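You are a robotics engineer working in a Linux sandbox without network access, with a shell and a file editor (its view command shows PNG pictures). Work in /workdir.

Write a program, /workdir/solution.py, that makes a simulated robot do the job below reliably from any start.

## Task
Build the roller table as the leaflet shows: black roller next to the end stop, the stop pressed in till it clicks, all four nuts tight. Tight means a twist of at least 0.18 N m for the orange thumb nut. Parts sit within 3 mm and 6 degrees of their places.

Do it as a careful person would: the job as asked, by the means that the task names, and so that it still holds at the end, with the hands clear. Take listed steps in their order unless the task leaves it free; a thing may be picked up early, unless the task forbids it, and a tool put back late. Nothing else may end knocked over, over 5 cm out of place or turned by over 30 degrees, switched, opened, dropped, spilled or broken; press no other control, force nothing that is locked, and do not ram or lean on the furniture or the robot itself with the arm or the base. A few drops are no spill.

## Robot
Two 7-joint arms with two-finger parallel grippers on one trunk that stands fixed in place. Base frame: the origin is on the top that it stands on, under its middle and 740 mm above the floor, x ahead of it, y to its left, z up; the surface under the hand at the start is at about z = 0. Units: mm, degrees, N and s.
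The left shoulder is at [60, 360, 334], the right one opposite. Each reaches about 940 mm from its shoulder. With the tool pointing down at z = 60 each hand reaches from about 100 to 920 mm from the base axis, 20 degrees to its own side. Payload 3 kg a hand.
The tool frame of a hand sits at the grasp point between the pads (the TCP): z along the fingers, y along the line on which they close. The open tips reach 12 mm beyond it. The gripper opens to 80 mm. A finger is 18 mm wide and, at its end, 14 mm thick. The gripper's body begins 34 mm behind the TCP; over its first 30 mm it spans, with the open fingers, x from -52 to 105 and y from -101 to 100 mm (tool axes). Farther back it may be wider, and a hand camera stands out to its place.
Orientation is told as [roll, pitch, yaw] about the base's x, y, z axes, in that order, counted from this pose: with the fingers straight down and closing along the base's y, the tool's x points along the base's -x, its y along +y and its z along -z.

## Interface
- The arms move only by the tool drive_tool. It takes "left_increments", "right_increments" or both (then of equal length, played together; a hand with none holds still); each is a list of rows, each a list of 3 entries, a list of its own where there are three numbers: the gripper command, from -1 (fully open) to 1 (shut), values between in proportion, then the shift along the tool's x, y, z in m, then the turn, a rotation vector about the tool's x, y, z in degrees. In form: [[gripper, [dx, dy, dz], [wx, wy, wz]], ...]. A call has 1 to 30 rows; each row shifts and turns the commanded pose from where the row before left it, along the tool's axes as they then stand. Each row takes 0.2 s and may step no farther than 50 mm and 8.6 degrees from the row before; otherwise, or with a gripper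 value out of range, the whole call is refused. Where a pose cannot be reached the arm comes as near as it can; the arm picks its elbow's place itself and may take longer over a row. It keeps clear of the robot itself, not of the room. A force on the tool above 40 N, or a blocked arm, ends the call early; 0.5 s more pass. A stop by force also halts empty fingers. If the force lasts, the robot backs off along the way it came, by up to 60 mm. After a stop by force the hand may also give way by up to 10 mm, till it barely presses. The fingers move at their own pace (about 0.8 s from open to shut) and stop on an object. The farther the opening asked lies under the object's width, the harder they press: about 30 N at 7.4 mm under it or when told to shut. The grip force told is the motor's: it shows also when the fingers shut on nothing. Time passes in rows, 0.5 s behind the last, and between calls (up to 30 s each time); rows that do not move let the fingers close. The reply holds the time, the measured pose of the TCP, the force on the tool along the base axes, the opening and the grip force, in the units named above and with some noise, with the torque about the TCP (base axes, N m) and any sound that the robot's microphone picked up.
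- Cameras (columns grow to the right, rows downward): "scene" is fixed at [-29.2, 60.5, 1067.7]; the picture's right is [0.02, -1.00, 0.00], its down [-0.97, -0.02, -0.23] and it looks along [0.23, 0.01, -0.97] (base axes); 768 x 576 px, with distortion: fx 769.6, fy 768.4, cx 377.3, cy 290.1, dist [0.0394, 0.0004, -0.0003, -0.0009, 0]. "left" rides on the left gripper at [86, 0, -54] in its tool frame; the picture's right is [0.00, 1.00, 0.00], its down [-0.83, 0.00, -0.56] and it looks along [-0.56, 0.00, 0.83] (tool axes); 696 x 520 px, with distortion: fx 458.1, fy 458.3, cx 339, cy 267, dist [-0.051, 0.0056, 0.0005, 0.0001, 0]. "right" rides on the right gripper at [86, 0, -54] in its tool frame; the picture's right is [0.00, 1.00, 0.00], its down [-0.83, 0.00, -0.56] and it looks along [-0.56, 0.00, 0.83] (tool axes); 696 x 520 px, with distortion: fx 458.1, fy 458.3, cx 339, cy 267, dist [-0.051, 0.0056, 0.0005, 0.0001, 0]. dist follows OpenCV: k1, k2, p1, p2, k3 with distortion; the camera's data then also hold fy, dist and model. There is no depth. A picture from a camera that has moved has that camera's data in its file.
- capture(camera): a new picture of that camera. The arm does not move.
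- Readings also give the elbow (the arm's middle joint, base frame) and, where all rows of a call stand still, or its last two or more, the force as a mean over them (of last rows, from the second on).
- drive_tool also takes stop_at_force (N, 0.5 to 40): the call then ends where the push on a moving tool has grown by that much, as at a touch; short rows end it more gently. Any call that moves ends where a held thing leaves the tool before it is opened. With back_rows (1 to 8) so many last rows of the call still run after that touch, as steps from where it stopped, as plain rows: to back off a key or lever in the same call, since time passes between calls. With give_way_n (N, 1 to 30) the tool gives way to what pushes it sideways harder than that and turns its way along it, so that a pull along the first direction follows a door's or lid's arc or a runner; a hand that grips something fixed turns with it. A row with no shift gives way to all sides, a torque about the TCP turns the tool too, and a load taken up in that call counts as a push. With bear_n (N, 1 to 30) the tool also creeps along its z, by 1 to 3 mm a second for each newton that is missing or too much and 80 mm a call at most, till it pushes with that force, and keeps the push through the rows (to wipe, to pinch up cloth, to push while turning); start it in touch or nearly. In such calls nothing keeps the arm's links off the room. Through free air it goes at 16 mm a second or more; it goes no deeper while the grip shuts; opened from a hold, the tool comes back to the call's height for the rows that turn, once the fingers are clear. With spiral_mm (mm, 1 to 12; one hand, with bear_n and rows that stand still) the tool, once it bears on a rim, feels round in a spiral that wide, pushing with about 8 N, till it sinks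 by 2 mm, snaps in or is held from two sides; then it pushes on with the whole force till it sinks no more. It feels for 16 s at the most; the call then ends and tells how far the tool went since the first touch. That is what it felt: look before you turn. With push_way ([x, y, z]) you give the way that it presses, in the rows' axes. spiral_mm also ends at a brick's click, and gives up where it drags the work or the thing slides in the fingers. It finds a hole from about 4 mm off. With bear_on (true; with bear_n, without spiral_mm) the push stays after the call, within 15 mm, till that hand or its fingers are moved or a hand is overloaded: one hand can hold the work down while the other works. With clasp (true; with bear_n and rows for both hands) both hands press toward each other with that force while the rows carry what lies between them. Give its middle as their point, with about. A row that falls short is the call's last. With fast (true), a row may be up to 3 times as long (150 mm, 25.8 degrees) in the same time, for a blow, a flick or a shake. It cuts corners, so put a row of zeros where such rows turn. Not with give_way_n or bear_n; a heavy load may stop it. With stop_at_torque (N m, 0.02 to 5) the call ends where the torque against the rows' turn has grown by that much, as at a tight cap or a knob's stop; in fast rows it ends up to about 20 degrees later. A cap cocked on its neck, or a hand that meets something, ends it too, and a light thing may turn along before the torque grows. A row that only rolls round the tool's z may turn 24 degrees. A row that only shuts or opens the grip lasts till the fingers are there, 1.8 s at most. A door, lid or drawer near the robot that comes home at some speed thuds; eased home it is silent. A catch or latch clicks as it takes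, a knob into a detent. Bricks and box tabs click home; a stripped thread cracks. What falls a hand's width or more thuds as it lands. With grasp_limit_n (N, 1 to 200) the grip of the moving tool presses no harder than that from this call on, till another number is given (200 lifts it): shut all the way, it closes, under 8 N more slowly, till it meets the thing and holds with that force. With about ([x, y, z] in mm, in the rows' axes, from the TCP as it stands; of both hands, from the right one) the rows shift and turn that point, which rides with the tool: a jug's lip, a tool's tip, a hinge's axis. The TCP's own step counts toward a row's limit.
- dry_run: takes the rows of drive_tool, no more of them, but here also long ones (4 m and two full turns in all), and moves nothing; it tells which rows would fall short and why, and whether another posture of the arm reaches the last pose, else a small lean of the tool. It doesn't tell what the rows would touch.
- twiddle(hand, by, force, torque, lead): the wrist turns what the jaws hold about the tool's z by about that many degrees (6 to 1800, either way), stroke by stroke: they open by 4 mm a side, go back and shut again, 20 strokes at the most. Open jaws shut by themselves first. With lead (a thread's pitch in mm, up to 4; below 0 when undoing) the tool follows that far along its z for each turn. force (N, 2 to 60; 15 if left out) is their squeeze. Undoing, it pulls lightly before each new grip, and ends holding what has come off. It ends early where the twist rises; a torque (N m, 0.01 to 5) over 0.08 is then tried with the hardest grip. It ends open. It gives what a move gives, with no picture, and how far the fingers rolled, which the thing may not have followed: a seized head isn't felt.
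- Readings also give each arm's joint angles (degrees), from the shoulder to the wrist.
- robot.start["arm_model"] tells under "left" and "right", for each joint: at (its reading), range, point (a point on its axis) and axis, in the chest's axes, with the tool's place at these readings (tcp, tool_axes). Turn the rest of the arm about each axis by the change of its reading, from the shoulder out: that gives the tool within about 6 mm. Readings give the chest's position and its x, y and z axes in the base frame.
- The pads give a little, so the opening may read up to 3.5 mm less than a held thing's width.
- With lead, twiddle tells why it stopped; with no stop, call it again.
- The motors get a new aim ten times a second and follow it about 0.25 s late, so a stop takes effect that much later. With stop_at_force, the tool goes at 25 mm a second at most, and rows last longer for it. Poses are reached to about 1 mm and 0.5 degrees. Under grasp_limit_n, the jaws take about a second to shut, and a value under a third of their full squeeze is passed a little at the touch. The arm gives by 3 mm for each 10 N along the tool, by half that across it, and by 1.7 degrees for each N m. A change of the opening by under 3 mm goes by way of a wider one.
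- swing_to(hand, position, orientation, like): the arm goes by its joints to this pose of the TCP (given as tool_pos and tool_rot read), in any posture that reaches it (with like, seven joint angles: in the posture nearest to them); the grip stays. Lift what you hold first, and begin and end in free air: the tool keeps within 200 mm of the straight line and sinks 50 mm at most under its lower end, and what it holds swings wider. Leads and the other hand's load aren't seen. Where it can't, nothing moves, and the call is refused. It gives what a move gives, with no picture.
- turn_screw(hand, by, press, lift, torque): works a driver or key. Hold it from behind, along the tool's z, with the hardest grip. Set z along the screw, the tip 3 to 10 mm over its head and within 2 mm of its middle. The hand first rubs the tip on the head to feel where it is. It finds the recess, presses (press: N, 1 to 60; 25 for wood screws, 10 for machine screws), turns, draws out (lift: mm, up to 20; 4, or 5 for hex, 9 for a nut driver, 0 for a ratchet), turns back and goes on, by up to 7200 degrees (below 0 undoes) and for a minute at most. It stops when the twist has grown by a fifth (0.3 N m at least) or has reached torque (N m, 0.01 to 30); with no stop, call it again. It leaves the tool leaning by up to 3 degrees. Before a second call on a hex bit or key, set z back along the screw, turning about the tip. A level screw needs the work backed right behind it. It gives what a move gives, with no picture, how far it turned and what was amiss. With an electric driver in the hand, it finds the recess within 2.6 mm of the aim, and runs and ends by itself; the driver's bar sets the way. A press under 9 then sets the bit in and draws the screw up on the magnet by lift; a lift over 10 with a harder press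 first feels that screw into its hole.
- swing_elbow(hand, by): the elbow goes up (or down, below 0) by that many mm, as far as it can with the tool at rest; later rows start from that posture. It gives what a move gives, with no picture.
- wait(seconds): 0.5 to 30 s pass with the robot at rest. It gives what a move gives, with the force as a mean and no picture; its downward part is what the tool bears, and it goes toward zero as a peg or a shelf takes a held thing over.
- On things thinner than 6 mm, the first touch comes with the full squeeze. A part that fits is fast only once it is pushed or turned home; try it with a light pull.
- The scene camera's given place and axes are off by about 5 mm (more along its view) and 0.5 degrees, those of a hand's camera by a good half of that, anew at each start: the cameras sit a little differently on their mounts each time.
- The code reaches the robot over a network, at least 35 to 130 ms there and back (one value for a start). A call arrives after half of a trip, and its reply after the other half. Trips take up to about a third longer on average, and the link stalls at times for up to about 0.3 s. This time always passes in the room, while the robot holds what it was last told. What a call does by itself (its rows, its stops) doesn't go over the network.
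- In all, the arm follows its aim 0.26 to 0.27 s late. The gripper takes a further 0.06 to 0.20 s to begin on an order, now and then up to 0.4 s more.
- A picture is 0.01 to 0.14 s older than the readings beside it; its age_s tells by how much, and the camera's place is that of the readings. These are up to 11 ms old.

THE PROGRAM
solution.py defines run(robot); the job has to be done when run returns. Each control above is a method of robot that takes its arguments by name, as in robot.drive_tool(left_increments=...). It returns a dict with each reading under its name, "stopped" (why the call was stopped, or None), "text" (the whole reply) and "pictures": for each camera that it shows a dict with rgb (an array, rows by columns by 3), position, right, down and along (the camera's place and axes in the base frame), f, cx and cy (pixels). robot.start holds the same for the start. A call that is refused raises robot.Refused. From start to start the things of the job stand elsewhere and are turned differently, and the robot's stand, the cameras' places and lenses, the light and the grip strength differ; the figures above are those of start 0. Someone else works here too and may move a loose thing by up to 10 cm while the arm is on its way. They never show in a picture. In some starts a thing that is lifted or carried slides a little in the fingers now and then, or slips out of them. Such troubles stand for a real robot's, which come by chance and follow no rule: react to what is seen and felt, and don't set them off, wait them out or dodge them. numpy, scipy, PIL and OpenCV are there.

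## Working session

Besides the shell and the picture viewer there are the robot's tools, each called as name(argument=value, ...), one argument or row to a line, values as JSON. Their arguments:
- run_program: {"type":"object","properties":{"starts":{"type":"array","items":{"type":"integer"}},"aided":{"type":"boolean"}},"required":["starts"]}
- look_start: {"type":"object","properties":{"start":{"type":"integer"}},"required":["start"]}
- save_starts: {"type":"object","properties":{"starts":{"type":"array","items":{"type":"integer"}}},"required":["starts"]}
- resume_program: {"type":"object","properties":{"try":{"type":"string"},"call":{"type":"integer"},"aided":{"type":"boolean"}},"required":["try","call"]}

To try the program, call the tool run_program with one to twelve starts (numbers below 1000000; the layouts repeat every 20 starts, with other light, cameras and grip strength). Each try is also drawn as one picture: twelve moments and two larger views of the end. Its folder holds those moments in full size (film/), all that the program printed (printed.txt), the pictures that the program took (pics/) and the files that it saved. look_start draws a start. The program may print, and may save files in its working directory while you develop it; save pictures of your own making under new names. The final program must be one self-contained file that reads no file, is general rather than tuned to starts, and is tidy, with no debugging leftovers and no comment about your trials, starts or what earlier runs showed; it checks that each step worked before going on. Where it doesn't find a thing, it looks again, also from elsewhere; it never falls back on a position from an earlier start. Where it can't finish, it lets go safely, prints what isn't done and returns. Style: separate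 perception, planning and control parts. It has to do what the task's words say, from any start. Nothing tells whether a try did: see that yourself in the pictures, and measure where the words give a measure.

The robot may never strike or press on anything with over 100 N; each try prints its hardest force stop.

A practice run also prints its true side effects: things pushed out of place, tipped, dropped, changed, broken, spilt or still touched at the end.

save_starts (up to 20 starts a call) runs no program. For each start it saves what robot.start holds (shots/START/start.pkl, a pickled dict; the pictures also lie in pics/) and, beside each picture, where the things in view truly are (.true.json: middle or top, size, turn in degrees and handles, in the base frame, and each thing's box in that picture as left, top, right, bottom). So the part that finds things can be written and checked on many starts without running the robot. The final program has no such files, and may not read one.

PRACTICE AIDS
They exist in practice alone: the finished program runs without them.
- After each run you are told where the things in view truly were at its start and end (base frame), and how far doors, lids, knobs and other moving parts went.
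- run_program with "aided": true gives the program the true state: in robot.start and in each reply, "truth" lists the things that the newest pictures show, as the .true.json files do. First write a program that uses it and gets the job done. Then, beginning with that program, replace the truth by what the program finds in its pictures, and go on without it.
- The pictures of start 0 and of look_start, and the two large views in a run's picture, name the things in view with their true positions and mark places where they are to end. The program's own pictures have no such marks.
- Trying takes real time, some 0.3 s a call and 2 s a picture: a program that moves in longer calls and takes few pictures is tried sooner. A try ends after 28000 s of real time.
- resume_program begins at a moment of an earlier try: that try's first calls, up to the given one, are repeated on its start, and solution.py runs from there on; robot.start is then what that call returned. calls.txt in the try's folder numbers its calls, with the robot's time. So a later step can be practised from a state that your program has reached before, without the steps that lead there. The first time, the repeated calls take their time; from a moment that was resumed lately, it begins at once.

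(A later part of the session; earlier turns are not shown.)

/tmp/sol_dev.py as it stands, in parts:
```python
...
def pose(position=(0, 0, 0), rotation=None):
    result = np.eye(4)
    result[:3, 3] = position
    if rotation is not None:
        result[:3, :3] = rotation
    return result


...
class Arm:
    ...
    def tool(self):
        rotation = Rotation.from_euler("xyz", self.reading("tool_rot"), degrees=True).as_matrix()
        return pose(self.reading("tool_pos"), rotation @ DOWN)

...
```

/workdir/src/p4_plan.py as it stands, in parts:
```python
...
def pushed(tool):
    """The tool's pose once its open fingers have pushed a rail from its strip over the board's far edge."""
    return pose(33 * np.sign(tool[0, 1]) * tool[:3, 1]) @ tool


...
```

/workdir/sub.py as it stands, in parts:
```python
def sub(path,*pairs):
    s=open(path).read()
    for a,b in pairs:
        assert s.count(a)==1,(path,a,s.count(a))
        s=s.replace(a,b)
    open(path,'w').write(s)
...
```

```bash
cd /workdir && cat src/p1_base.py src/p2*.py
```

```text
"""Builds the roller table: end stop, black roller, five silver rollers, two rails, four nuts.

The file has five parts: geometry, the things' shapes, perception, planning and control,
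followed by the job itself.  Lengths are in mm and angles in degrees; a pose is a 4 x 4 matrix.
"""
import contextlib
import copy
import functools
import itertools
import re
from dataclasses import dataclass, replace

import cv2
import numpy as np
from scipy import ndimage
from scipy.optimize import least_squares
from scipy.spatial.transform import Rotation

# ======================================================================================
# Geometry
# ======================================================================================

X, Y, Z = np.eye(3)
inv = np.linalg.inv
norm = np.linalg.norm


def turn(axis, degrees):
    return cv2.Rodrigues(np.radians(degrees) * np.asarray(axis, float))[0]


def pose(position=(0, 0, 0), rotation=None):
    result = np.eye(4)
    result[:3, 3] = position
    if rotation is not None:
        result[:3, :3] = rotation
    return result


def at(x, y, z, yaw=0.0):
    return pose((x, y, z), turn(Z, yaw))


def spin(axis, degrees):
    return pose(rotation=turn(axis, degrees))


def apply(place, points):
    return np.asarray(points) @ place[:3, :3].T + place[:3, 3]


def nudged(place, change):
    """The pose shifted along and turned about its own axes by six numbers."""
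    return place @ pose(change[:3], turn(change[3:], 1))


def change_between(a, b):
    """The six numbers that nudge pose a to pose b."""
    step = inv(a) @ b
    return np.r_[step[:3, 3], Rotation.from_matrix(step[:3, :3]).as_rotvec(degrees=True)]


def raised(place, height):
    return pose(height * Z) @ place


def yaw_of(place):
    return np.degrees(np.arctan2(place[1, 0], place[0, 0]))


def unit(vectors):
    return vectors / np.maximum(norm(vectors, axis=-1, keepdims=True), 1e-9)


def wrapped(angle):
    return (angle + 180) % 360 - 180


def sights_blocked(eye, points, blocks, grow):
    """Tells for each point whether the way from the eye to it passes through a block."""
    way = points - eye
    way = np.where(np.abs(way) < 1e-9, 1e-9, way)[:, None]
    a, b = (blocks[:, 0] - grow - eye) / way, (blocks[:, 1] + grow - eye) / way
    enter, leave = np.minimum(a, b).max(2), np.maximum(a, b).min(2)
    return ((enter < leave) & (enter < 1) & (leave > 0)).any(1)


def gaps_to(points, blocks):
    """Each point's distance from the nearest block."""
    outside = np.maximum(blocks[:, 0] - points[:, None], points[:, None] - blocks[:, 1])
    return (norm(np.maximum(outside, 0), axis=2) + np.minimum(outside.max(2), 0)).min(1)


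# ======================================================================================
# Shapes.  Each thing has x along its length and z up; the fingers close along its y.
# ======================================================================================

class Shape:
    """A thing's edges, round sides and bulk, in its own axes."""

    def __init__(self, name, paint=None, rest=0.0, width=0.0):
        self.name, self.paint, self.kind = name, paint, self
        self.rest = rest                    # height of the origin over what the thing lies on
        self.width = width                  # between the fingers
        self.edges = np.zeros((0, 4, 3))    # point, tangent and the normals of both faces
        self.soft = np.zeros(0, bool)       # a soft edge shows only against what lies behind it
        self.blocks = np.zeros((0, 2, 3))   # lowest and highest corner
        self.drums = []                     # axis number, from, to, radius, middle
        self.skin = np.zeros((0, 2, 3))     # point and normal where the paint shows
        self.lean = np.eye(4)               # takes points into the axes of the blocks and drums
        self.likes = [np.eye(4), spin(Z, 180)]      # turns that leave it looking the same
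        self.round = None                   # the axis about which it is round

    def radius(self):
        """How far the thing reaches from its origin at the most."""
        drums = [norm(middle) + np.hypot(max(-start, end), radius) for _, start, end, radius, middle in self.drums]
        return max([*drums, *norm(np.abs(self.blocks).max(1), axis=1)]) + norm(self.lean[:3, 3])

    def turned(self, axis, degrees, width):
        """The same thing turned in its axes, to be gripped in another way."""
        shape, rotation = copy.copy(self), spin(unit(axis), degrees)
        shape.width, shape.lean = width, inv(rotation)
        shape.edges, shape.skin = apply(rotation, self.edges), apply(rotation, self.skin)
        return shape

    def add_edge(self, points, tangents, one_face, other_face, soft=False):
        rows = np.stack(np.broadcast_arrays(points, tangents, one_face, other_face), axis=1)
        self.edges, self.soft = np.concatenate([self.edges, rows]), np.r_[self.soft, [soft] * len(rows)]

    def line(self, a, b, one_face, other_face=None, step=4.0, soft=False):
        a, b = np.array(a, float), np.array(b, float)
        count = max(2, int(norm(b - a) / step))
        points = a + np.outer((np.arange(count) + 1) / (count + 1), b - a)
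        self.add_edge(points, unit(b - a), one_face, one_face if other_face is None else other_face, soft)

    def ring(self, middle, cap, radius, count, slopes=(0, 0), soft=False):
        """A circle round the axis cap, between two faces whose normals slope away from that axis."""
        first = np.roll(cap, 1)
        angles = 2 * np.pi * (np.arange(count) + 0.5) / count
        out = np.outer(np.cos(angles), first) + np.outer(np.sin(angles), np.cross(cap, first))
        faces = [np.cos(slope) * cap + np.sin(slope) * out for slope in np.radians(slopes)]
        self.add_edge(middle + radius * out, np.cross(cap, out), *faces, soft)

    def bevel(self, middle, cap, radius, width, count):
        """The bevelled end of a round thing."""
        self.ring(middle, cap, radius - width, count, (0, 45), soft=True)
        self.ring(middle - width * cap, cap, radius, count, (45, 90), soft=True)

    def block(self, low, high):
        self.blocks = np.concatenate([self.blocks, [np.sort([low, high], axis=0)]])

    def drum(self, axis, start, end, radius, middle=(0, 0, 0)):
        self.drums.append((axis, start, end, radius, np.array(middle, float)))

    def painted(self, points, normals):
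        rows = np.stack(np.broadcast_arrays(np.array(points, float), normals), axis=1)
        self.skin = np.concatenate([self.skin, rows])

    def cuboid(self, half, step, bevel=0.5):
        half, axes = np.array(half, float), np.eye(3)
        self.block(bevel - half, half - bevel)
        self.likes += [spin(X, 180), spin(Y, 180)]
        for i, s, t in itertools.product(range(3), (-1, 1), (-1, 1)):
            a, b = s * axes[i - 1], t * axes[i - 2]
            for face, middle in ((a, (a + b) * half - bevel * b), (b, (a + b) * half - bevel * a)):
                self.line(middle - half * axes[i], middle + half * axes[i], face, unit(a + b),
                          min(step, half[i] / 3), soft=True)
            self.painted([a * half + 0.4 * b * half + k * half * axes[i] for k in (-0.5, 0, 0.5)], a)

    def outline(self, eye):
        """Points and tangents of all edges and round sides that show from the eye."""
        points, tangents, one_face, other_face = self.edges.transpose(1, 0, 2)
        sight = unit(eye - points)
        least, most = np.sort([(sight * one_face).sum(1), (sight * other_face).sum(1)], axis=0)
        shown = np.where(self.soft, (least < 0) & (most > 0), most > 0.1)
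        points, tangents, back = [points[shown]], [tangents[shown]], inv(self.lean)
        for axis, start, end, radius, middle in self.drums:
            along = np.eye(3)[axis]
            away = (apply(self.lean, eye) - middle) * (1 - along)
            share = radius / max(norm(away), 1e-6)
            if share < 0.6:
                steps = np.linspace(start, end, max(3, int((end - start) / 2.5)) + 2)[1:-1]
                for side in (-1, 1):
                    out = share * unit(away) + side * np.sqrt(1 - share ** 2) * np.cross(along, unit(away))
                    points.append(apply(back, middle + radius * out + np.outer(steps, along)))
                    tangents.append(np.tile(back[:3, axis], (len(steps), 1)))
        points, tangents = np.vstack(points), np.vstack(tangents)
        shown = ~self.hides(eye, points, -0.35)
        return points[shown], tangents[shown]

    def hides(self, eye, points, grow):
        """Tells for each point whether this thing, grown all round, covers it from the eye."""
        eye, points, hidden = apply(self.lean, eye), apply(self.lean, points), np.zeros(len(points), bool)
        if len(self.blocks):
            hidden |= sights_blocked(eye, points, self.blocks, grow)
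        way = points - eye
        for axis, start, end, radius, middle in self.drums:
            across = 1 - np.eye(3)[axis]
            offset, flat = (eye - middle) * across, way * across
            square = np.maximum((flat ** 2).sum(1), 1e-9)
            nearest = -(flat @ offset) / square
            half = np.sqrt(np.maximum(nearest ** 2 - (offset @ offset - (radius + grow) ** 2) / square, 0))
            ends = (np.array([[start - grow], [end + grow]]) - eye[axis]) / (way[:, axis] + 1e-9)
            enter, leave = np.maximum(nearest - half, ends.min(0)), np.minimum(nearest + half, ends.max(0))
            hidden |= (enter < leave) & (enter < 1) & (leave > 0)
        return hidden

    def gaps(self, points):
        """Each point's distance from the thing."""
        points = apply(self.lean, points)
        gaps = gaps_to(points, self.blocks) if len(self.blocks) else np.full(len(points), np.inf)
        for axis, start, end, radius, middle in self.drums:
            beside = norm((points - middle) * (1 - np.eye(3)[axis]), axis=1) - radius
            beyond = np.maximum(start - points[:, axis], points[:, axis] - end)
            outside = np.hypot(np.maximum(beside, 0), np.maximum(beyond, 0))
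            gaps = np.minimum(gaps, outside + np.minimum(np.maximum(beside, beyond), 0))
        return gaps


SLOTS = (100, 60, 20, -20, -60, -100)       # along the frame, the first next to the end stop
STUD_X, STUD_Y, STUD_TOP = 80, 44, 71
WALL_TOP, RAIL_TOP, SOCKET_X = 50, 62, 142
BOARD_TOP, RAIL_ON_BOARD = 8, 66
COLUMN = 100.7                              # of the leaflet's print


def frame_shape():
    shape = Shape("frame", "green")
    shape.block((-131.5, -62.5, 0), (158.5, 62.5, 14))
    shape.block((SOCKET_X - 10.4, -27.4, 0), (SOCKET_X + 10.4, 27.4, 43))
    shape.line((-131.5, -34, 14), (-131.5, 34, 14), Z, -X)
    slots = np.sort(SLOTS)
    for s in (-1, 1):
        shape.block((-126, s * 44.6, 0), (157, s * 54, WALL_TOP))
        shape.block((-126, s * 35, 0), (157, s * 54, 37.3))
        shape.line((-126, s * 54, WALL_TOP), (157, s * 54, WALL_TOP), Z, s * Y, 6)
        shape.line((-126, s * 54, 14), (157, s * 54, 14), s * Y, step=9)
        shape.line((-126, s * 35, 14), (125, s * 35, 14), -s * Y, step=9)
        shape.line((-131.5, s * 62.5, 3), (158.5, s * 62.5, 3), s * Y, step=12)
        for a, b in zip(np.r_[-126, slots + 6.2], np.r_[slots - 6.2, 157]):
            shape.block((a, s * 35, 0), (b, s * 54, WALL_TOP))
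            shape.line((a, s * 35, WALL_TOP), (b, s * 35, WALL_TOP), Z, -s * Y)
        for x in slots:
            shape.line((x - 4, s * 44.6, WALL_TOP), (x + 4, s * 44.6, WALL_TOP), Z, -s * Y)
            for k in (-1, 1):
                shape.line((x + k * 6.2, s * 35, WALL_TOP), (x + k * 6.2, s * 44.6, WALL_TOP), Z, step=3)
                shape.line((x + k * 4.4, s * 35, 48.2), (x + k * 4.4, s * 44.6, 48.2), unit(Z - k * X), step=3)
                shape.line((x + k * 4.4, s * 35, 37.3), (x + k * 4.4, s * 35, 48.2), -s * Y, step=3)
        for k, x in ((-1, -126), (1, 157)):
            shape.line((x, s * 35, WALL_TOP), (x, s * 54, WALL_TOP), Z, k * X, 2.5)
            shape.line((x, s * 54, 14), (x, s * 54, WALL_TOP), s * Y, k * X)
            shape.line((x, s * 35, 14), (x, s * 35, WALL_TOP), -s * Y, k * X, 6)
            shape.drum(2, WALL_TOP, STUD_TOP - 1, 3, (k * STUD_X, s * STUD_Y, 0))
        shape.line((SOCKET_X + s * 10.4, -27.4, 44), (SOCKET_X + s * 10.4, 27.4, 44), Z, s * X)
        shape.line((SOCKET_X - 8, s * 27.4, 44), (SOCKET_X + 8, s * 27.4, 44), Z, s * Y)
        shape.painted([(SOCKET_X + s * 9, y, 44) for y in (-20, -10, 0, 10, 20)], Z)
    return shape


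def roller_shape(paint):
    shape = Shape(paint + " roller", paint, rest=13.3, width=25)
    shape.round = X
    shape.drum(0, -31.8, 31.8, 12.5)
    for s in (-1, 1):
        shape.drum(0, *sorted((s * 33, s * 42.3)), 4)
        shape.bevel(s * 33 * X, s * X, 12.5, 1.2, 48)
        shape.bevel(s * 43.35 * X, s * X, 4, 1.05, 28)
        shape.ring(s * 33.2 * X, s * X, 9.05, 32)
    for out in (turn(X, angle) @ Z for angle in range(0, 360, 30)):
        shape.painted([12.5 * out + x * X for x in (-24, -12, 0, 12, 24)], out)
    return shape


def stop_shape():
    shape = Shape("end stop", "pink", rest=25, width=12)
    shape.cuboid((23, 6, 25), 3)
    return shape


def rail_shape():
    shape = Shape("rail", "purple", rest=6, width=18)
    shape.cuboid((120, 9, 6), 5)
    for x, z in itertools.product((-STUD_X, STUD_X), (-1, 1)):
        shape.ring(x * X + 6 * z * Z, z * Z, 3.9, 20)
        shape.painted([(x + beside, 0, 6 * z) for beside in (-12, 12)], z * Z)
    return shape


def nut_shape():
    shape = Shape("nut", "orange", rest=10, width=25.5)
    shape.round, shape.likes = Z, [spin(Z, angle) for angle in range(0, 360, 15)]
    shape.drum(2, -5, 5, 12.8)
    shape.drum(2, -10, -5, 7)
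    shape.ring(5 * Z, Z, 12.8, 48, (0, 90))
    shape.ring(-5 * Z, -Z, 12.8, 48, (0, 90))
    shape.ring(-10 * Z, -Z, 7, 30, (0, 90))
    shape.ring(5 * Z, Z, 3.4, 20)
    shape.ring(-10 * Z, -Z, 3.4, 20)
    for out in (turn(Z, angle) @ X for angle in range(0, 360, 30)):
        shape.painted([9 * out + 5 * Z], Z)
        shape.painted([10 * out - 5 * Z], -Z)
        shape.painted([12.6 * out], out)
    return shape


def leaflet_shape():
    """An A3 sheet that leans back on its stand; the origin is under the middle of its foot."""
    shape = Shape("leaflet")
    sheet = pose(4 * Z, turn(X, 60))
    shape.lean = inv(sheet)
    shape.block((-210, 0, -160), (210, 297, 0))
    for x, low, high in ((-210, 0, 297), (210, 0, 297), (106, 47, 85), (196, 47, 85),
                         *((COLUMN * column, 8, 270) for column in range(-2, 3))):
        shape.line(*apply(sheet, [(x, low, 0), (x, high, 0)]), sheet[:3, 2], step=6)
    for y, left, right in ((0, -210, 210), (139, -201, 201), (47, 106, 196), (85, 106, 196)):
        shape.line(*apply(sheet, [(left, y, 0), (right, y, 0)]), sheet[:3, 2], step=6)
    return shape


def post_shape(radius):
    """The foot of an arm, or the stand between the arms."""
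    shape = Shape("post")
    shape.drum(2, 0, 420, radius)
    shape.drum(2, 0, 40, 80)
    return shape


def plain_shape(name, *blocks):
    shape = Shape(name)
    for low, high in blocks:
        shape.block(low, high)
    return shape


BOARD = plain_shape("board", ((-135, -85, -8), (135, 85, 0)))
CRADLE = plain_shape("cradle", ((-20, -14, 0), (20, 14, 8)))        # under a roller
POCKET = plain_shape("pocket", ((-28, -10, 0), (28, 10, 9)))        # round the end stop's foot
BOUNDS = plain_shape("bounds of the workplace", ((680, -2000, 0), (2000, 2000, 280)),
                     ((725, -2000, 0), (2000, 2000, 2000)), ((-2000, 725, 0), (2000, 2000, 2000)))
FRAME, STOP, RAIL, NUT = frame_shape(), stop_shape(), rail_shape(), nut_shape()
BLACK, SILVER = roller_shape("black"), roller_shape("silver")
LEAFLET, FOOT, STAND = leaflet_shape(), post_shape(75), post_shape(28)

ROLLERS = BLACK, SILVER

# The leaflet's steps: each part with its pose in the frame's axes.
STEPS = [(STOP, at(SOCKET_X, 0, 55, 90)),
         *((SILVER if i else BLACK, at(x, 0, 41.3, 90)) for i, x in enumerate(SLOTS)),
         *((RAIL, at(0, y, WALL_TOP + RAIL.rest)) for y in (STUD_Y, -STUD_Y)),
         *((NUT, at(x, y, RAIL_TOP + NUT.rest)) for y in (STUD_Y, -STUD_Y) for x in (STUD_X, -STUD_X))]
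THREAD = 5.6    # a nut stands this much over its seat when its thread begins to take
```

```bash
cd /workdir && python - <<'E'
from sub import sub
sub('src/p4_plan.py',("return pose(33 * np.sign(tool[0, 1])","return pose(33 * np.sign(tool[0, 1])"))
E
grep -n "pushed(" src/*.py; cat src/p4_plan.py
```

```text
src/p4_plan.py:131:def pushed(tool):
src/p4_plan.py:344:                last = pushed(tool) if hold.tips_over else tool
src/p6_job.py:187:            arm.follow([pushed(arm.aim)], step=2)
src/p6_job.py:188:            laid.place = at(*pushed(transfer.seat)[:2, 3], RAIL.rest, yaw_of(laid.place))


# ======================================================================================
# Planning
# ======================================================================================

DOWN = np.diag([-1.0, 1.0, -1.0])       # the tool's axes with the fingers straight down
TABLE = np.eye(4)
FINGER_TIP = 12                         # beyond the tool's origin
STANDOFF = 50                           # the hand looks at a part from this far before its grip
ALONG_PADS = (1, 0, 1, 0, 1, 0)         # the ways in which a part can lie off its planned place between the pads
FIRST_TURN = 100                        # takes a nut onto its thread
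BODY_ROOM = 36                          # the robot keeps a hand this far from its own body
JOINT_MARGINS = [(8, -8)] * 3 + [(40, 0)] + [(8, -8)] * 3      # the elbow may fold up fully, but not stretch out
TILTS = (0, 10, -10, 15, 20, 25, 30, 35, 40)
ANY_TILT = (0, 12, -12, 24, -24, 32, -32, 40, -40, 50, 57)


@dataclass(eq=False)
class Hold:
    """One way of having a part between the fingers."""
    shape: Shape        # the part, in axes that have z up and the fingers close along y
    tips: float         # height of the lowest fingertip in these axes
    touch: float        # the pads bear on the part up to this far over the tips
    opening: float      # of the fingers on their way to the part
    slides: tuple = (0,)        # places along x where it may be held
    off_middle: float = 1 / 12  # what each mm of that costs
    tilts: tuple = ANY_TILT
    sags: tuple = (0,)          # turns about y from which it settles by itself when set down
    cost: float = 0.0

    @property
    def tips_over(self):
        """A rail on its side cannot be laid flat by hand, so it is tipped off a board."""
        return self.shape.kind is RAIL and self.shape is not RAIL

    def tight(self):
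        """The same hold for where there is hardly room for the fingers."""
        return replace(self, tips=self.tips + 1.5, touch=self.touch - 1.5, opening=self.shape.width + 4,
                       cost=self.cost + 2.5)

    def grip(self, tilt, slide):
        """The tool's pose in the part's axes, with the pads' bearing patch at slide along the part."""
        rotation = turn(Y, tilt) @ DOWN
        pad = PAD @ rotation.T
        bearing = pad[pad[:, 2] <= pad[:, 2].min() + self.touch]
        return pose((-slide - bearing[:, 0].mean(), 0, self.tips - pad[:, 2].min()), rotation)


@dataclass
class Insertion:
    """How one kind of part is put in."""
    release: float      # opening that lets it go
    entry: float        # height over its seat at which the part can first meet the frame
    push: float         # force that ends its way down
    caught: tuple       # between these heights over its seat it has found its way in
    leans: tuple = (0,)         # turns about its length with which it may go in, the best first


def either_side(*distances):
    return 0, *(sign * distance for distance in distances for sign in (1, -1))


# The first hold of each part is the one that it is built in with; the others take it up from wherever it fell.
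HOLDS = {
    STOP: [Hold(STOP, 5, 20, 36, tilts=TILTS),
           Hold(STOP, 2, 20, 22, either_side(12)),
           Hold(STOP.turned(Y, 90, 12), -4, 25, 26, either_side(8, 16), 1 / 20),
           Hold(STOP.turned(X + Y + Z, 120, 46), -4.5, 10.5, 54, either_side(8, 16), 1 / 20),
           Hold(STOP.turned(X, 90, 50), -4.5, 10.5, 58, either_side(10))],
    RAIL: [Hold(RAIL, -3.5, 9.5, 40, (4, 40, 76), 1 / 50, TILTS),
           Hold(RAIL, -2.5, 8.5, 28, either_side(25, 50, 75), 1 / 25),
           Hold(RAIL.turned(X, 90, 12), -2, 11, 26, either_side(25, 50, 75), 1 / 25),
           Hold(RAIL, 2.4, 3.6, 28, either_side(25, 50), 1 / 15, tilts=(0,), cost=5)],     # close beside a board
    NUT: [Hold(NUT, -7.5, 12.5, 42, tilts=(0,)),
          Hold(NUT, -7.5, 12.5, 42, tilts=TILTS[1:]),
          *(Hold(NUT.turned(Y, angle, NUT.width), -4, 8, 33, either_side(3), 1 / 3, sags=either_side(12), cost=1)
            for angle in range(0, 181, 45))],
    **{roller: [Hold(roller, -4.5, 9, 42, (0, -10, -17, -22), tilts=TILTS),
                Hold(roller, -3.5, 7, 32, either_side(12, 24)),
                Hold(roller.turned(Z, 90, 66), 5.2, 6, 75, cost=1)] for roller in ROLLERS},
}
INSERTIONS = {
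    STOP: Insertion(22, 14, 5, (-4, 5)),
    RAIL: Insertion(28, 21, 5, (-4, 6)),
    NUT: Insertion(33, 9, 3, (THREAD - 2.6, THREAD + 1.4)),
    **dict.fromkeys(ROLLERS, Insertion(28, 21, 3, (-4, 6), (16, 14, 12, 8, 4, 0))),
}
# How a part can lie on its side, halfway to lying right, in the axes of the part that lies right.
ON_ITS_SIDE = {STOP: [pose(-sink * Z, turn(Z, yaw) @ turn(axis, 90))
                      for axis, sink in ((X, 19), (Y, 2)) for yaw in (0, 180)],
               NUT: [pose(2.8 * Z, turn(Z, yaw) @ turn(Y, 90)) for yaw in range(0, 360, 90)]}


def skin_of(low, high, step):
    """Points spread over the faces of a block."""
    axes = [np.linspace(a, b, int(np.ceil((b - a) / step)) + 1) for a, b in zip(low, high)]
    points = np.array(list(itertools.product(*axes)))
    return points[((points == low) | (points == high)).any(1)]


PALM = np.vstack([skin_of((-22, -101, -50), (22, 101, -34), 9), skin_of((-22, -101, -108), (22, 101, -50), 22),
                  skin_of((-53, -20, -82), (-22, 20, -45), 12), skin_of((22, -15, -98), (112, 15, -49), 14),
                  [turn(Z, angle) @ (47, 0, z) for angle in range(0, 360, 30) for z in range(-290, -107, 26)]])
FINGER = np.array([(x * np.interp(z, (-20, -4), (10.5, 9)), y * np.interp(z, (-22, -6), (26, 14.3)), z)
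                   for x, y in ((-1, 0), (1, 0), (-1, 1), (0, 1), (1, 1)) for z in (*range(12, -19, -3), -26, -34)])
FINGER_END = np.array([[(-9, 0, -34), (9, 14.3, FINGER_TIP)]])
STUDS = np.array(list(itertools.product((-STUD_X, STUD_X), (-STUD_Y, STUD_Y), range(STUD_TOP - 3, WALL_TOP, -4))))
PAD = np.array(list(itertools.product(np.linspace(-9, 9, 13), [0], np.linspace(-8, FINGER_TIP, 15))))


def finger_points(gap):
    finger = FINGER + gap / 2 * Y
    return np.vstack([finger, finger * (1, -1, 1)])


def backed(tool, distance):
    return tool @ pose(-distance * Z)


def lifted(tool, part):
    """The tool's pose with the part drawn straight up out of its cradle, pocket or socket."""
    return raised(tool, 20 if part.shape is STOP else 12)


def hovering(tool, shape):
    """The tool's pose from which a part goes straight down into its seat."""
    return raised(tool, INSERTIONS[shape].entry + 9)


def pushed(tool):
    """The tool's pose once its open fingers have pushed a rail from its strip over the board's far edge."""
    return pose(33 * np.sign(tool[0, 1]) * tool[:3, 1]) @ tool


def aimed(target, distance, pitch, yaw):
    """The tool's pose from which its camera looks at a point."""
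    rotation = turn(Z, yaw) @ turn(Y, pitch) @ DOWN
    return pose(target - rotation @ apply(CAMERA_MOUNT, distance * Z), rotation)


def thinned(poses, count=12):
    return [poses[i] for i in np.unique(np.linspace(0, len(poses) - 1, count).astype(int))]


def screwed(tool, axis, angles):
    """The tool's poses after clockwise turns round an upright axis."""
    return [pose(axis) @ spin(Z, -angle) @ pose(-axis) @ tool for angle in angles]


def between(a, b, step, angle=8.0):
    """Evenly spaced poses on the straight way from a to b, without a."""
    change = change_between(a, b)
    count = int(max(1, np.ceil(norm(change[:3]) / step), np.ceil(norm(change[3:]) / angle)))
    return [nudged(a, change * (i + 1) / count) for i in range(count)]


class Linkage:
    """The kinematics of one arm."""

    def __init__(self, start, side):
        model = start["arm_model"][side]
        chest = pose(start["chest position"], np.transpose(start["chest axes"]))
        self.readings, self.limits = np.array(model["at"]), np.array(model["range"]) + JOINT_MARGINS
        self.points, self.axes = apply(chest, model["point"]), unit(np.array(model["axis"]) @ chest[:3, :3].T)
        self.tool = chest @ pose(model["tcp"], np.transpose(model["tool_axes"]))
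        self.shoulder = self.points[0]

    def chain(self, joints):
        """The tool's pose, and a point and the axis of each joint."""
        moved, points, axes = np.eye(4), [], []
        for point, axis, angle in zip(self.points, self.axes, joints - self.readings):
            points.append(apply(moved, point))
            axes.append(moved[:3, :3] @ axis)
            rotation = turn(axis, angle)
            moved = moved @ pose(point - rotation @ point, rotation)
        return moved @ self.tool, np.array(points), np.array(axes)

    def solve(self, tool, near=None):
        """Joint angles for a pose, elbow up or else like the angles near; None if there are none."""
        free_roll, middle = near is None, self.limits[6].mean()
        if free_roll:
            away = tool[:3, 3] - self.shoulder
            near = np.array([np.degrees(np.arctan2(away[1], away[0])) * self.axes[0, 2], 0, 0, 135, 0, 45, 0])
            now, _, axes = self.chain(near)
            near[6] = yaw_of(inv(now) @ tool) * np.sign(axes[6] @ now[:3, 2])
        joints = np.array(near, float)
        for _ in range(20):
            now, points, axes = self.chain(joints)
            error = np.r_[(tool - now)[:3, 3] / 300, cv2.Rodrigues(tool[:3, :3] @ now[:3, :3].T)[0].ravel()]
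            if norm(error) < 1e-3:
                if free_roll:
                    joints[6] = (joints[6] - middle + 180) % 360 - 180 + middle
                return joints
            slopes = np.vstack([np.cross(axes, now[:3, 3] - points).T / 300, axes.T]) * (np.arange(7) != 2)
            step = slopes.T @ np.linalg.solve(slopes @ slopes.T + 1e-4 * np.eye(6), error)
            joints += np.degrees(step) * min(1, 0.5 / np.abs(step).max())
        return None

    def slack(self, joints):
        """How far the joints are from their limits."""
        if joints is None:
            return -np.inf
        return np.minimum(joints - self.limits[:, 0], self.limits[:, 1] - joints).min()

    def over(self, tool, height):
        """The pose raised to a height, and drawn outward if the arm cannot fold so far."""
        outward = unit((tool[:3, 3] - self.shoulder) * (1, 1, 0))
        for distance in range(0, 121, 15):
            above = pose(distance * outward) @ raised(tool, max(0, height - tool[2, 3]))
            joints = self.solve(above)
            if self.slack(joints) > (2 if height > tool[2, 3] else 0):
                return above, joints
        return None, None

    def arc(self, start, end):
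        """The tool's poses while all joints turn evenly from one set of angles to another."""
        ends = self.chain(start)[0], self.chain(end)[0]
        count = int(1 + max(norm((ends[1] - ends[0])[:3, 3]) / 35, np.abs(end - start).max() / 7.5))
        return [self.chain(joints)[0] for joints in np.linspace(start, end, count + 1)[1:]]


@dataclass
class Transfer:
    """One way of taking a part to where it is to go."""
    cost: float
    side: str
    part: Thing
    hold: Hold
    stance: np.ndarray  # the hold's axes in those of the part
    grip: np.ndarray    # the tool's pose in the hold's axes
    seat: np.ndarray    # where the hold's axes are to end, in those of what the part is put on

    @property
    def grasp(self):
        return self.part.place @ self.stance @ self.grip


def stances(part, hold):
    """The ways, with their costs, to lay a hold's axes on a part; the pads square a part that they meet askew."""
    shape, found = part.shape, []
    askews = either_side(12, 24, 36) if part.astray and not part.sided else [0]
    for like, askew in itertools.product(shape.likes, askews):
        stance = like @ hold.shape.lean @ spin(X, askew)
        _, roll, upright = (part.place @ stance)[2, :3]
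        rolling = shape.round is not None and abs(stance[:3, 0] @ shape.round) > 0.99
        if upright > 0.75 and abs(roll) < 0.6 and (rolling or abs(askew) < 30):
            found.append((4 * abs(roll) + (0 if rolling else abs(askew) / 8), stance))
    return sorted(found, key=lambda entry: entry[0])[:24]


def endings(hold, seats):
    """The poses, with their costs, in which a hold's axes can end on any of some seats."""
    return [(cost + abs(sag) / 6, seat @ like @ hold.shape.lean @ spin(Y, sag))
            for (cost, seat), like, sag in itertools.product(seats, hold.shape.likes, hold.sags)
            if abs((seat @ like @ hold.shape.lean)[2, 1]) < 0.3]


class Planner:
    """Chooses grips and ways that the arms can reach and that keep clear of the scene."""

    def __init__(self, scene, linkages):
        self.scene, self.linkages = scene, linkages

    def sides(self, part):
        """The arms that can get at a part without crossing far over to the other side."""
        return [side for side, linkage in self.linkages.items() if part.middle[1] * np.sign(linkage.shoulder[1]) > -120]

    def near(self, tool, without, reach):
        """The things and fixtures that may be within some reach of the tool."""
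        return [thing for thing in (*self.scene.things(without), *self.scene.fixtures)
                if norm((thing.place - tool)[:2, 3]) < reach + thing.shape.radius]

    def room(self, tool, points, without=None):
        """How far these points of the hand stay from everything."""
        points = apply(tool, points)
        reach = norm(points[:, :2] - tool[:2, 3], axis=1).max() + 30
        return gaps_from(points, self.near(tool, without, reach)).min()

    def crowding(self, tool):
        """By how much the hand comes nearer to the robot's own body than the robot allows."""
        return max(0, BODY_ROOM - clearance(apply(tool, PALM), self.scene.posts))

    def pinch(self, tool, gap, without):
        """By how much the fingers come too near to something, and how far they stay from the nearest thing.

        They may all but touch what a part lies on, and the rollers in their slots, which give way a little.
        """
        fingers = apply(tool, finger_points(gap))
        harmless = *self.scene.fixtures, *(part for part in self.scene.built if part.shape in ROLLERS)
        things = self.near(tool, without, 80)
        studs = apply(inv(tool) @ self.scene.frame.place, STUDS)
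        studs[:, 1] = np.abs(studs[:, 1]) - gap / 2
        gaps = np.array([fingers[:, 2].min(), gaps_to(studs, FINGER_END).min() - 3,
                         *(clearance(fingers, [thing]) for thing in things)])
        return max(0, *([0.3, 2, *(0.3 if thing in harmless else 2 for thing in things)] - gaps)), gaps.min()

    def strain(self, side, tool, gap, without=None, graze=False):
        """The cost of having the tool at a pose; infinite if the arm or the hand does not fit."""
        if tool[2, 2] > -0.35:
            return np.inf
        too_near, nearest = self.pinch(tool, gap, without)
        room = self.room(tool, PALM, without) if not too_near or graze and nearest > -1 else 0
        joints = self.linkages[side].solve(tool) if room > 3.5 else None
        slack = self.linkages[side].slack(joints)
        if slack < 1.5:
            return np.inf
        cramped = max(0, 7 - slack) + max(0, 12 - room) + self.crowding(tool)
        return 3 * too_near + cramped / 2 + max(0, 1 - abs(joints[5]) / 10)

    def cost_of(self, side, stages, part, graze=False):
        """The worst strain among some poses of the tool, each with its gap."""
        worst = 0.0
        for tool, gap in stages:
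            worst = max(worst, self.strain(side, tool, gap, part, graze))
            if worst == np.inf:
                break
        return worst

    def grasps(self, part, holds, graze=False):
        """The ways to take up a part, roughly the easiest first, as (least cost, side, hold, grip, takes).

        A take is a stance in which the hand fits, as (cost, stance, the tool's yaw).
        """
        ways = {hold: stances(part, hold) for hold in holds}
        grips = [(hold.cost + abs(tilt) / 12 + abs(slide) * hold.off_middle, hold, hold.grip(tilt, slide))
                 for hold in holds if ways[hold] for tilt, slide in itertools.product(hold.tilts, hold.slides)]
        for (least, hold, grip), side in itertools.product(sorted(grips, key=lambda entry: entry[0]), self.sides(part)):
            takes, shut = [], hold.shape.width
            for cost, stance in ways[hold]:
                tool = part.place @ stance @ grip
                stages = [(tool, hold.opening), (lifted(tool, part), shut), (backed(tool, STANDOFF), hold.opening)]
                cost += self.cost_of(side, stages + [(tool, shut)] * part.astray, part, graze)
                takes += [(cost, stance, yaw_of(tool))] if cost < np.inf else []
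            if takes:
                yield least, side, hold, grip, takes

    def puts(self, side, part, hold, grip, base, seats):
        """The endings in which a hand can put a part on a base with a grip, as (cost, ending, the tool's yaw)."""
        for cost, ending in endings(hold, seats):
            tool, shut = base @ ending @ grip, hold.shape.width - 1
            stages = [(tool, shut), (hovering(tool, part.shape), shut)]
            if base is TABLE:
                last = pushed(tool) if hold.tips_over else tool
                stages += [(t, hold.opening) for t in (tool, last, backed(raised(last, 14), 28))]
            elif part.shape is NUT:
                stages += [(t, shut) for t in screwed(tool, (base @ ending)[:3, 3], range(20, FIRST_TURN + 1, 20))]
            elif part.shape is BLACK:       # a knock from the opening fingers would unlatch the end stop
                fingers = apply(tool, finger_points(INSERTIONS[BLACK].release))
                cost += 1.5 * max(0, 7.5 - clearance(fingers, self.scene.built))
            cost += self.cost_of(side, stages, part)
            if cost < np.inf:
                yield cost, ending, yaw_of(tool)

    def transfers(self, part, grasps, base, seats):
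        """The ways to take a part by one of some grasps to one of some seats on a base, the best first."""
        found = []
        for least, side, hold, grip, takes in grasps:
            if sum(transfer.cost < least + 2 * part.astray for transfer in found) > 8:
                break
            for put_cost, ending, put_yaw in self.puts(side, part, hold, grip, base, seats):
                options = [Transfer(least + put_cost + cost + abs(wrapped(put_yaw - yaw)) / 120,
                                    side, part, hold, stance, grip, ending) for cost, stance, yaw in takes
                           if not part.sided or (inv(seats[0][1]) @ ending @ inv(stance))[2, 2] > 0.5]
                found += sorted(options, key=lambda transfer: transfer.cost)[:1]
        return sorted(found, key=lambda transfer: transfer.cost)

    def to_seat(self, part, seat):
        """The ways to take a part that lies level straight to its seat in the frame."""
        leans = INSERTIONS[part.shape].leans
        seats = [((leans[0] - lean) / 10, seat @ spin(X, -lean)) for lean in leans]
        grasps = self.grasps(part, HOLDS[part.shape][:1]) if part.level else ()
        return self.transfers(part, grasps, self.scene.frame.place, seats)

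    def relays(self, part, seat):
        """Batches of ways to set a part down: where it can go on to its seat, or else on its side in the clear."""
        shape, spots, good = part.shape, self.scene.free_spots(part), []
        holds = HOLDS[shape] + [hold.tight() for hold in HOLDS[shape][1:]] if part.astray else HOLDS[shape][:2]
        grasps = list(self.grasps(part, holds, part.astray))
        with self.scene.lacking(part):
            for spot in spots if grasps else ():
                onward = self.to_seat(Thing(shape, spot), seat)[:1] if len(good) < 4 or shape is STOP else []
                good += [(transfer.cost + norm(spot[:3, 3] - part.middle) / 100, spot) for transfer in onward]
        good.sort(key=lambda entry: entry[0])
        for entry in good:
            yield self.transfers(part, grasps, TABLE, [entry])
        for spot in (spot for spot in spots if shape is RAIL and spot[2, 3] > BOARD_TOP):
            yield self.transfers(part, grasps, TABLE, [(0, spot @ pose(3 * Z, turn(X, 90)))])
        for (_, spot), lying in itertools.product(good * part.astray, ON_ITS_SIDE.get(shape, ())):
            transfers = self.transfers(part, grasps, TABLE, [(0, spot @ lying)])
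            if transfers and self.can_right(part, spot @ lying, good):
                yield transfers

    def can_right(self, part, place, spots):
        """Tells whether a part, if it lay at another place, could be set down right in one of some spots."""
        moved = replace(part, place=place)
        with self.scene.lacking(part):
            return any(self.transfers(moved, [grasp], TABLE, [spot])
                       for grasp in self.grasps(moved, HOLDS[part.shape]) for spot in spots)

    def turning_grips(self, axis):
        """Upright grips on a seated nut as (span of a stroke, side, the tool's pose at its start)."""
        tools, found = screwed(at(*axis) @ HOLDS[NUT][0].grip(0, 0), axis, range(0, 360, 6)), []
        clear = [self.room(tool, PALM) > 8 and not self.crowding(tool) for tool in tools]
        for side, linkage in self.linkages.items():
            free = [good and linkage.slack(linkage.solve(tool)) > 2 for good, tool in zip(clear, tools)]
            for first in (i for i in range(len(tools)) if free[i] and not free[i - 1]):
                whole = 6 * ((free[first:] + free).index(False) - 1)
                found += [(whole / parts, side, tools[first] @ spin(Z, k * whole / parts / 2))
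                          for parts in (1, 2, 4) for k in range(2 * parts - 1)]
        return [grip for grip in found if grip[0] >= 20]

    def route(self, side, start, goal, points, without=None):
        """Poses that lead the hand from start to goal over everything; None if there is no way."""
        linkage = self.linkages[side]
        ends = [(tool[:3, 3], self.room(tool, points, without)) for tool in (start, goal)]

        def passable(tool, widening):
            needed = min(16, *(room + widening * norm(tool[:3, 3] - end) for end, room in ends))
            return self.room(tool, points, without) > needed - 1.5

        lowest = min(start[2, 3], goal[2, 3])
        for height in lowest + np.array([0, 25, 50, 75, 100, 130, 170, 220, 280]):
            (first, first_joints), (last, last_joints) = linkage.over(start, height), linkage.over(goal, height)
            if first is None or last is None:
                continue
            up, down = between(start, first, 25), between(last, goal, 25)
            across = [*linkage.arc(first_joints, last_joints)[:-1], last]
            if (all(passable(tool, 0.15) for tool in (first, *across))
                    and all(passable(tool, 0) and linkage.slack(linkage.solve(tool)) > 0 for tool in up + down)):
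                return up + across + down
        return None

    def viewpoints(self, side, sights):
        """The tool's poses for sights (target, distance, pitch, yaw), drawn back where the hand needs room."""
        poses = []
        for target, distance, pitch, yaw in sights:
            options = (aimed(target, distance + more, pitch + steeper, yaw)
                       for more, steeper in itertools.product((0, 40, 80, 130), (0, 10, 20)))
            poses += itertools.islice((tool for tool in options if self.strain(side, tool, 80) < 1
                                       and self.room(tool, np.vstack([PALM, finger_points(80)])) > 25), 1)
        return poses

    def frame_views(self, side):
        """Poses that show the frame from different sides, to calibrate a camera by."""
        return self.viewpoints(side, [(apply(self.scene.frame.place, (along, 0, WALL_TOP)), *rest) for along, *rest in
                                      ((-90, 200, 34, 0), (-30, 180, 15, -45), (40, 180, 15, 45), (110, 200, 34, 0))])

    def part_views(self, side, point):
        """Poses that show a point from straight above and from three sides."""
        return self.viewpoints(side, [(point, 220, pitch, yaw) for pitch, yaw in ((34, 0), (5, -70), (5, 0), (5, 70))])
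```

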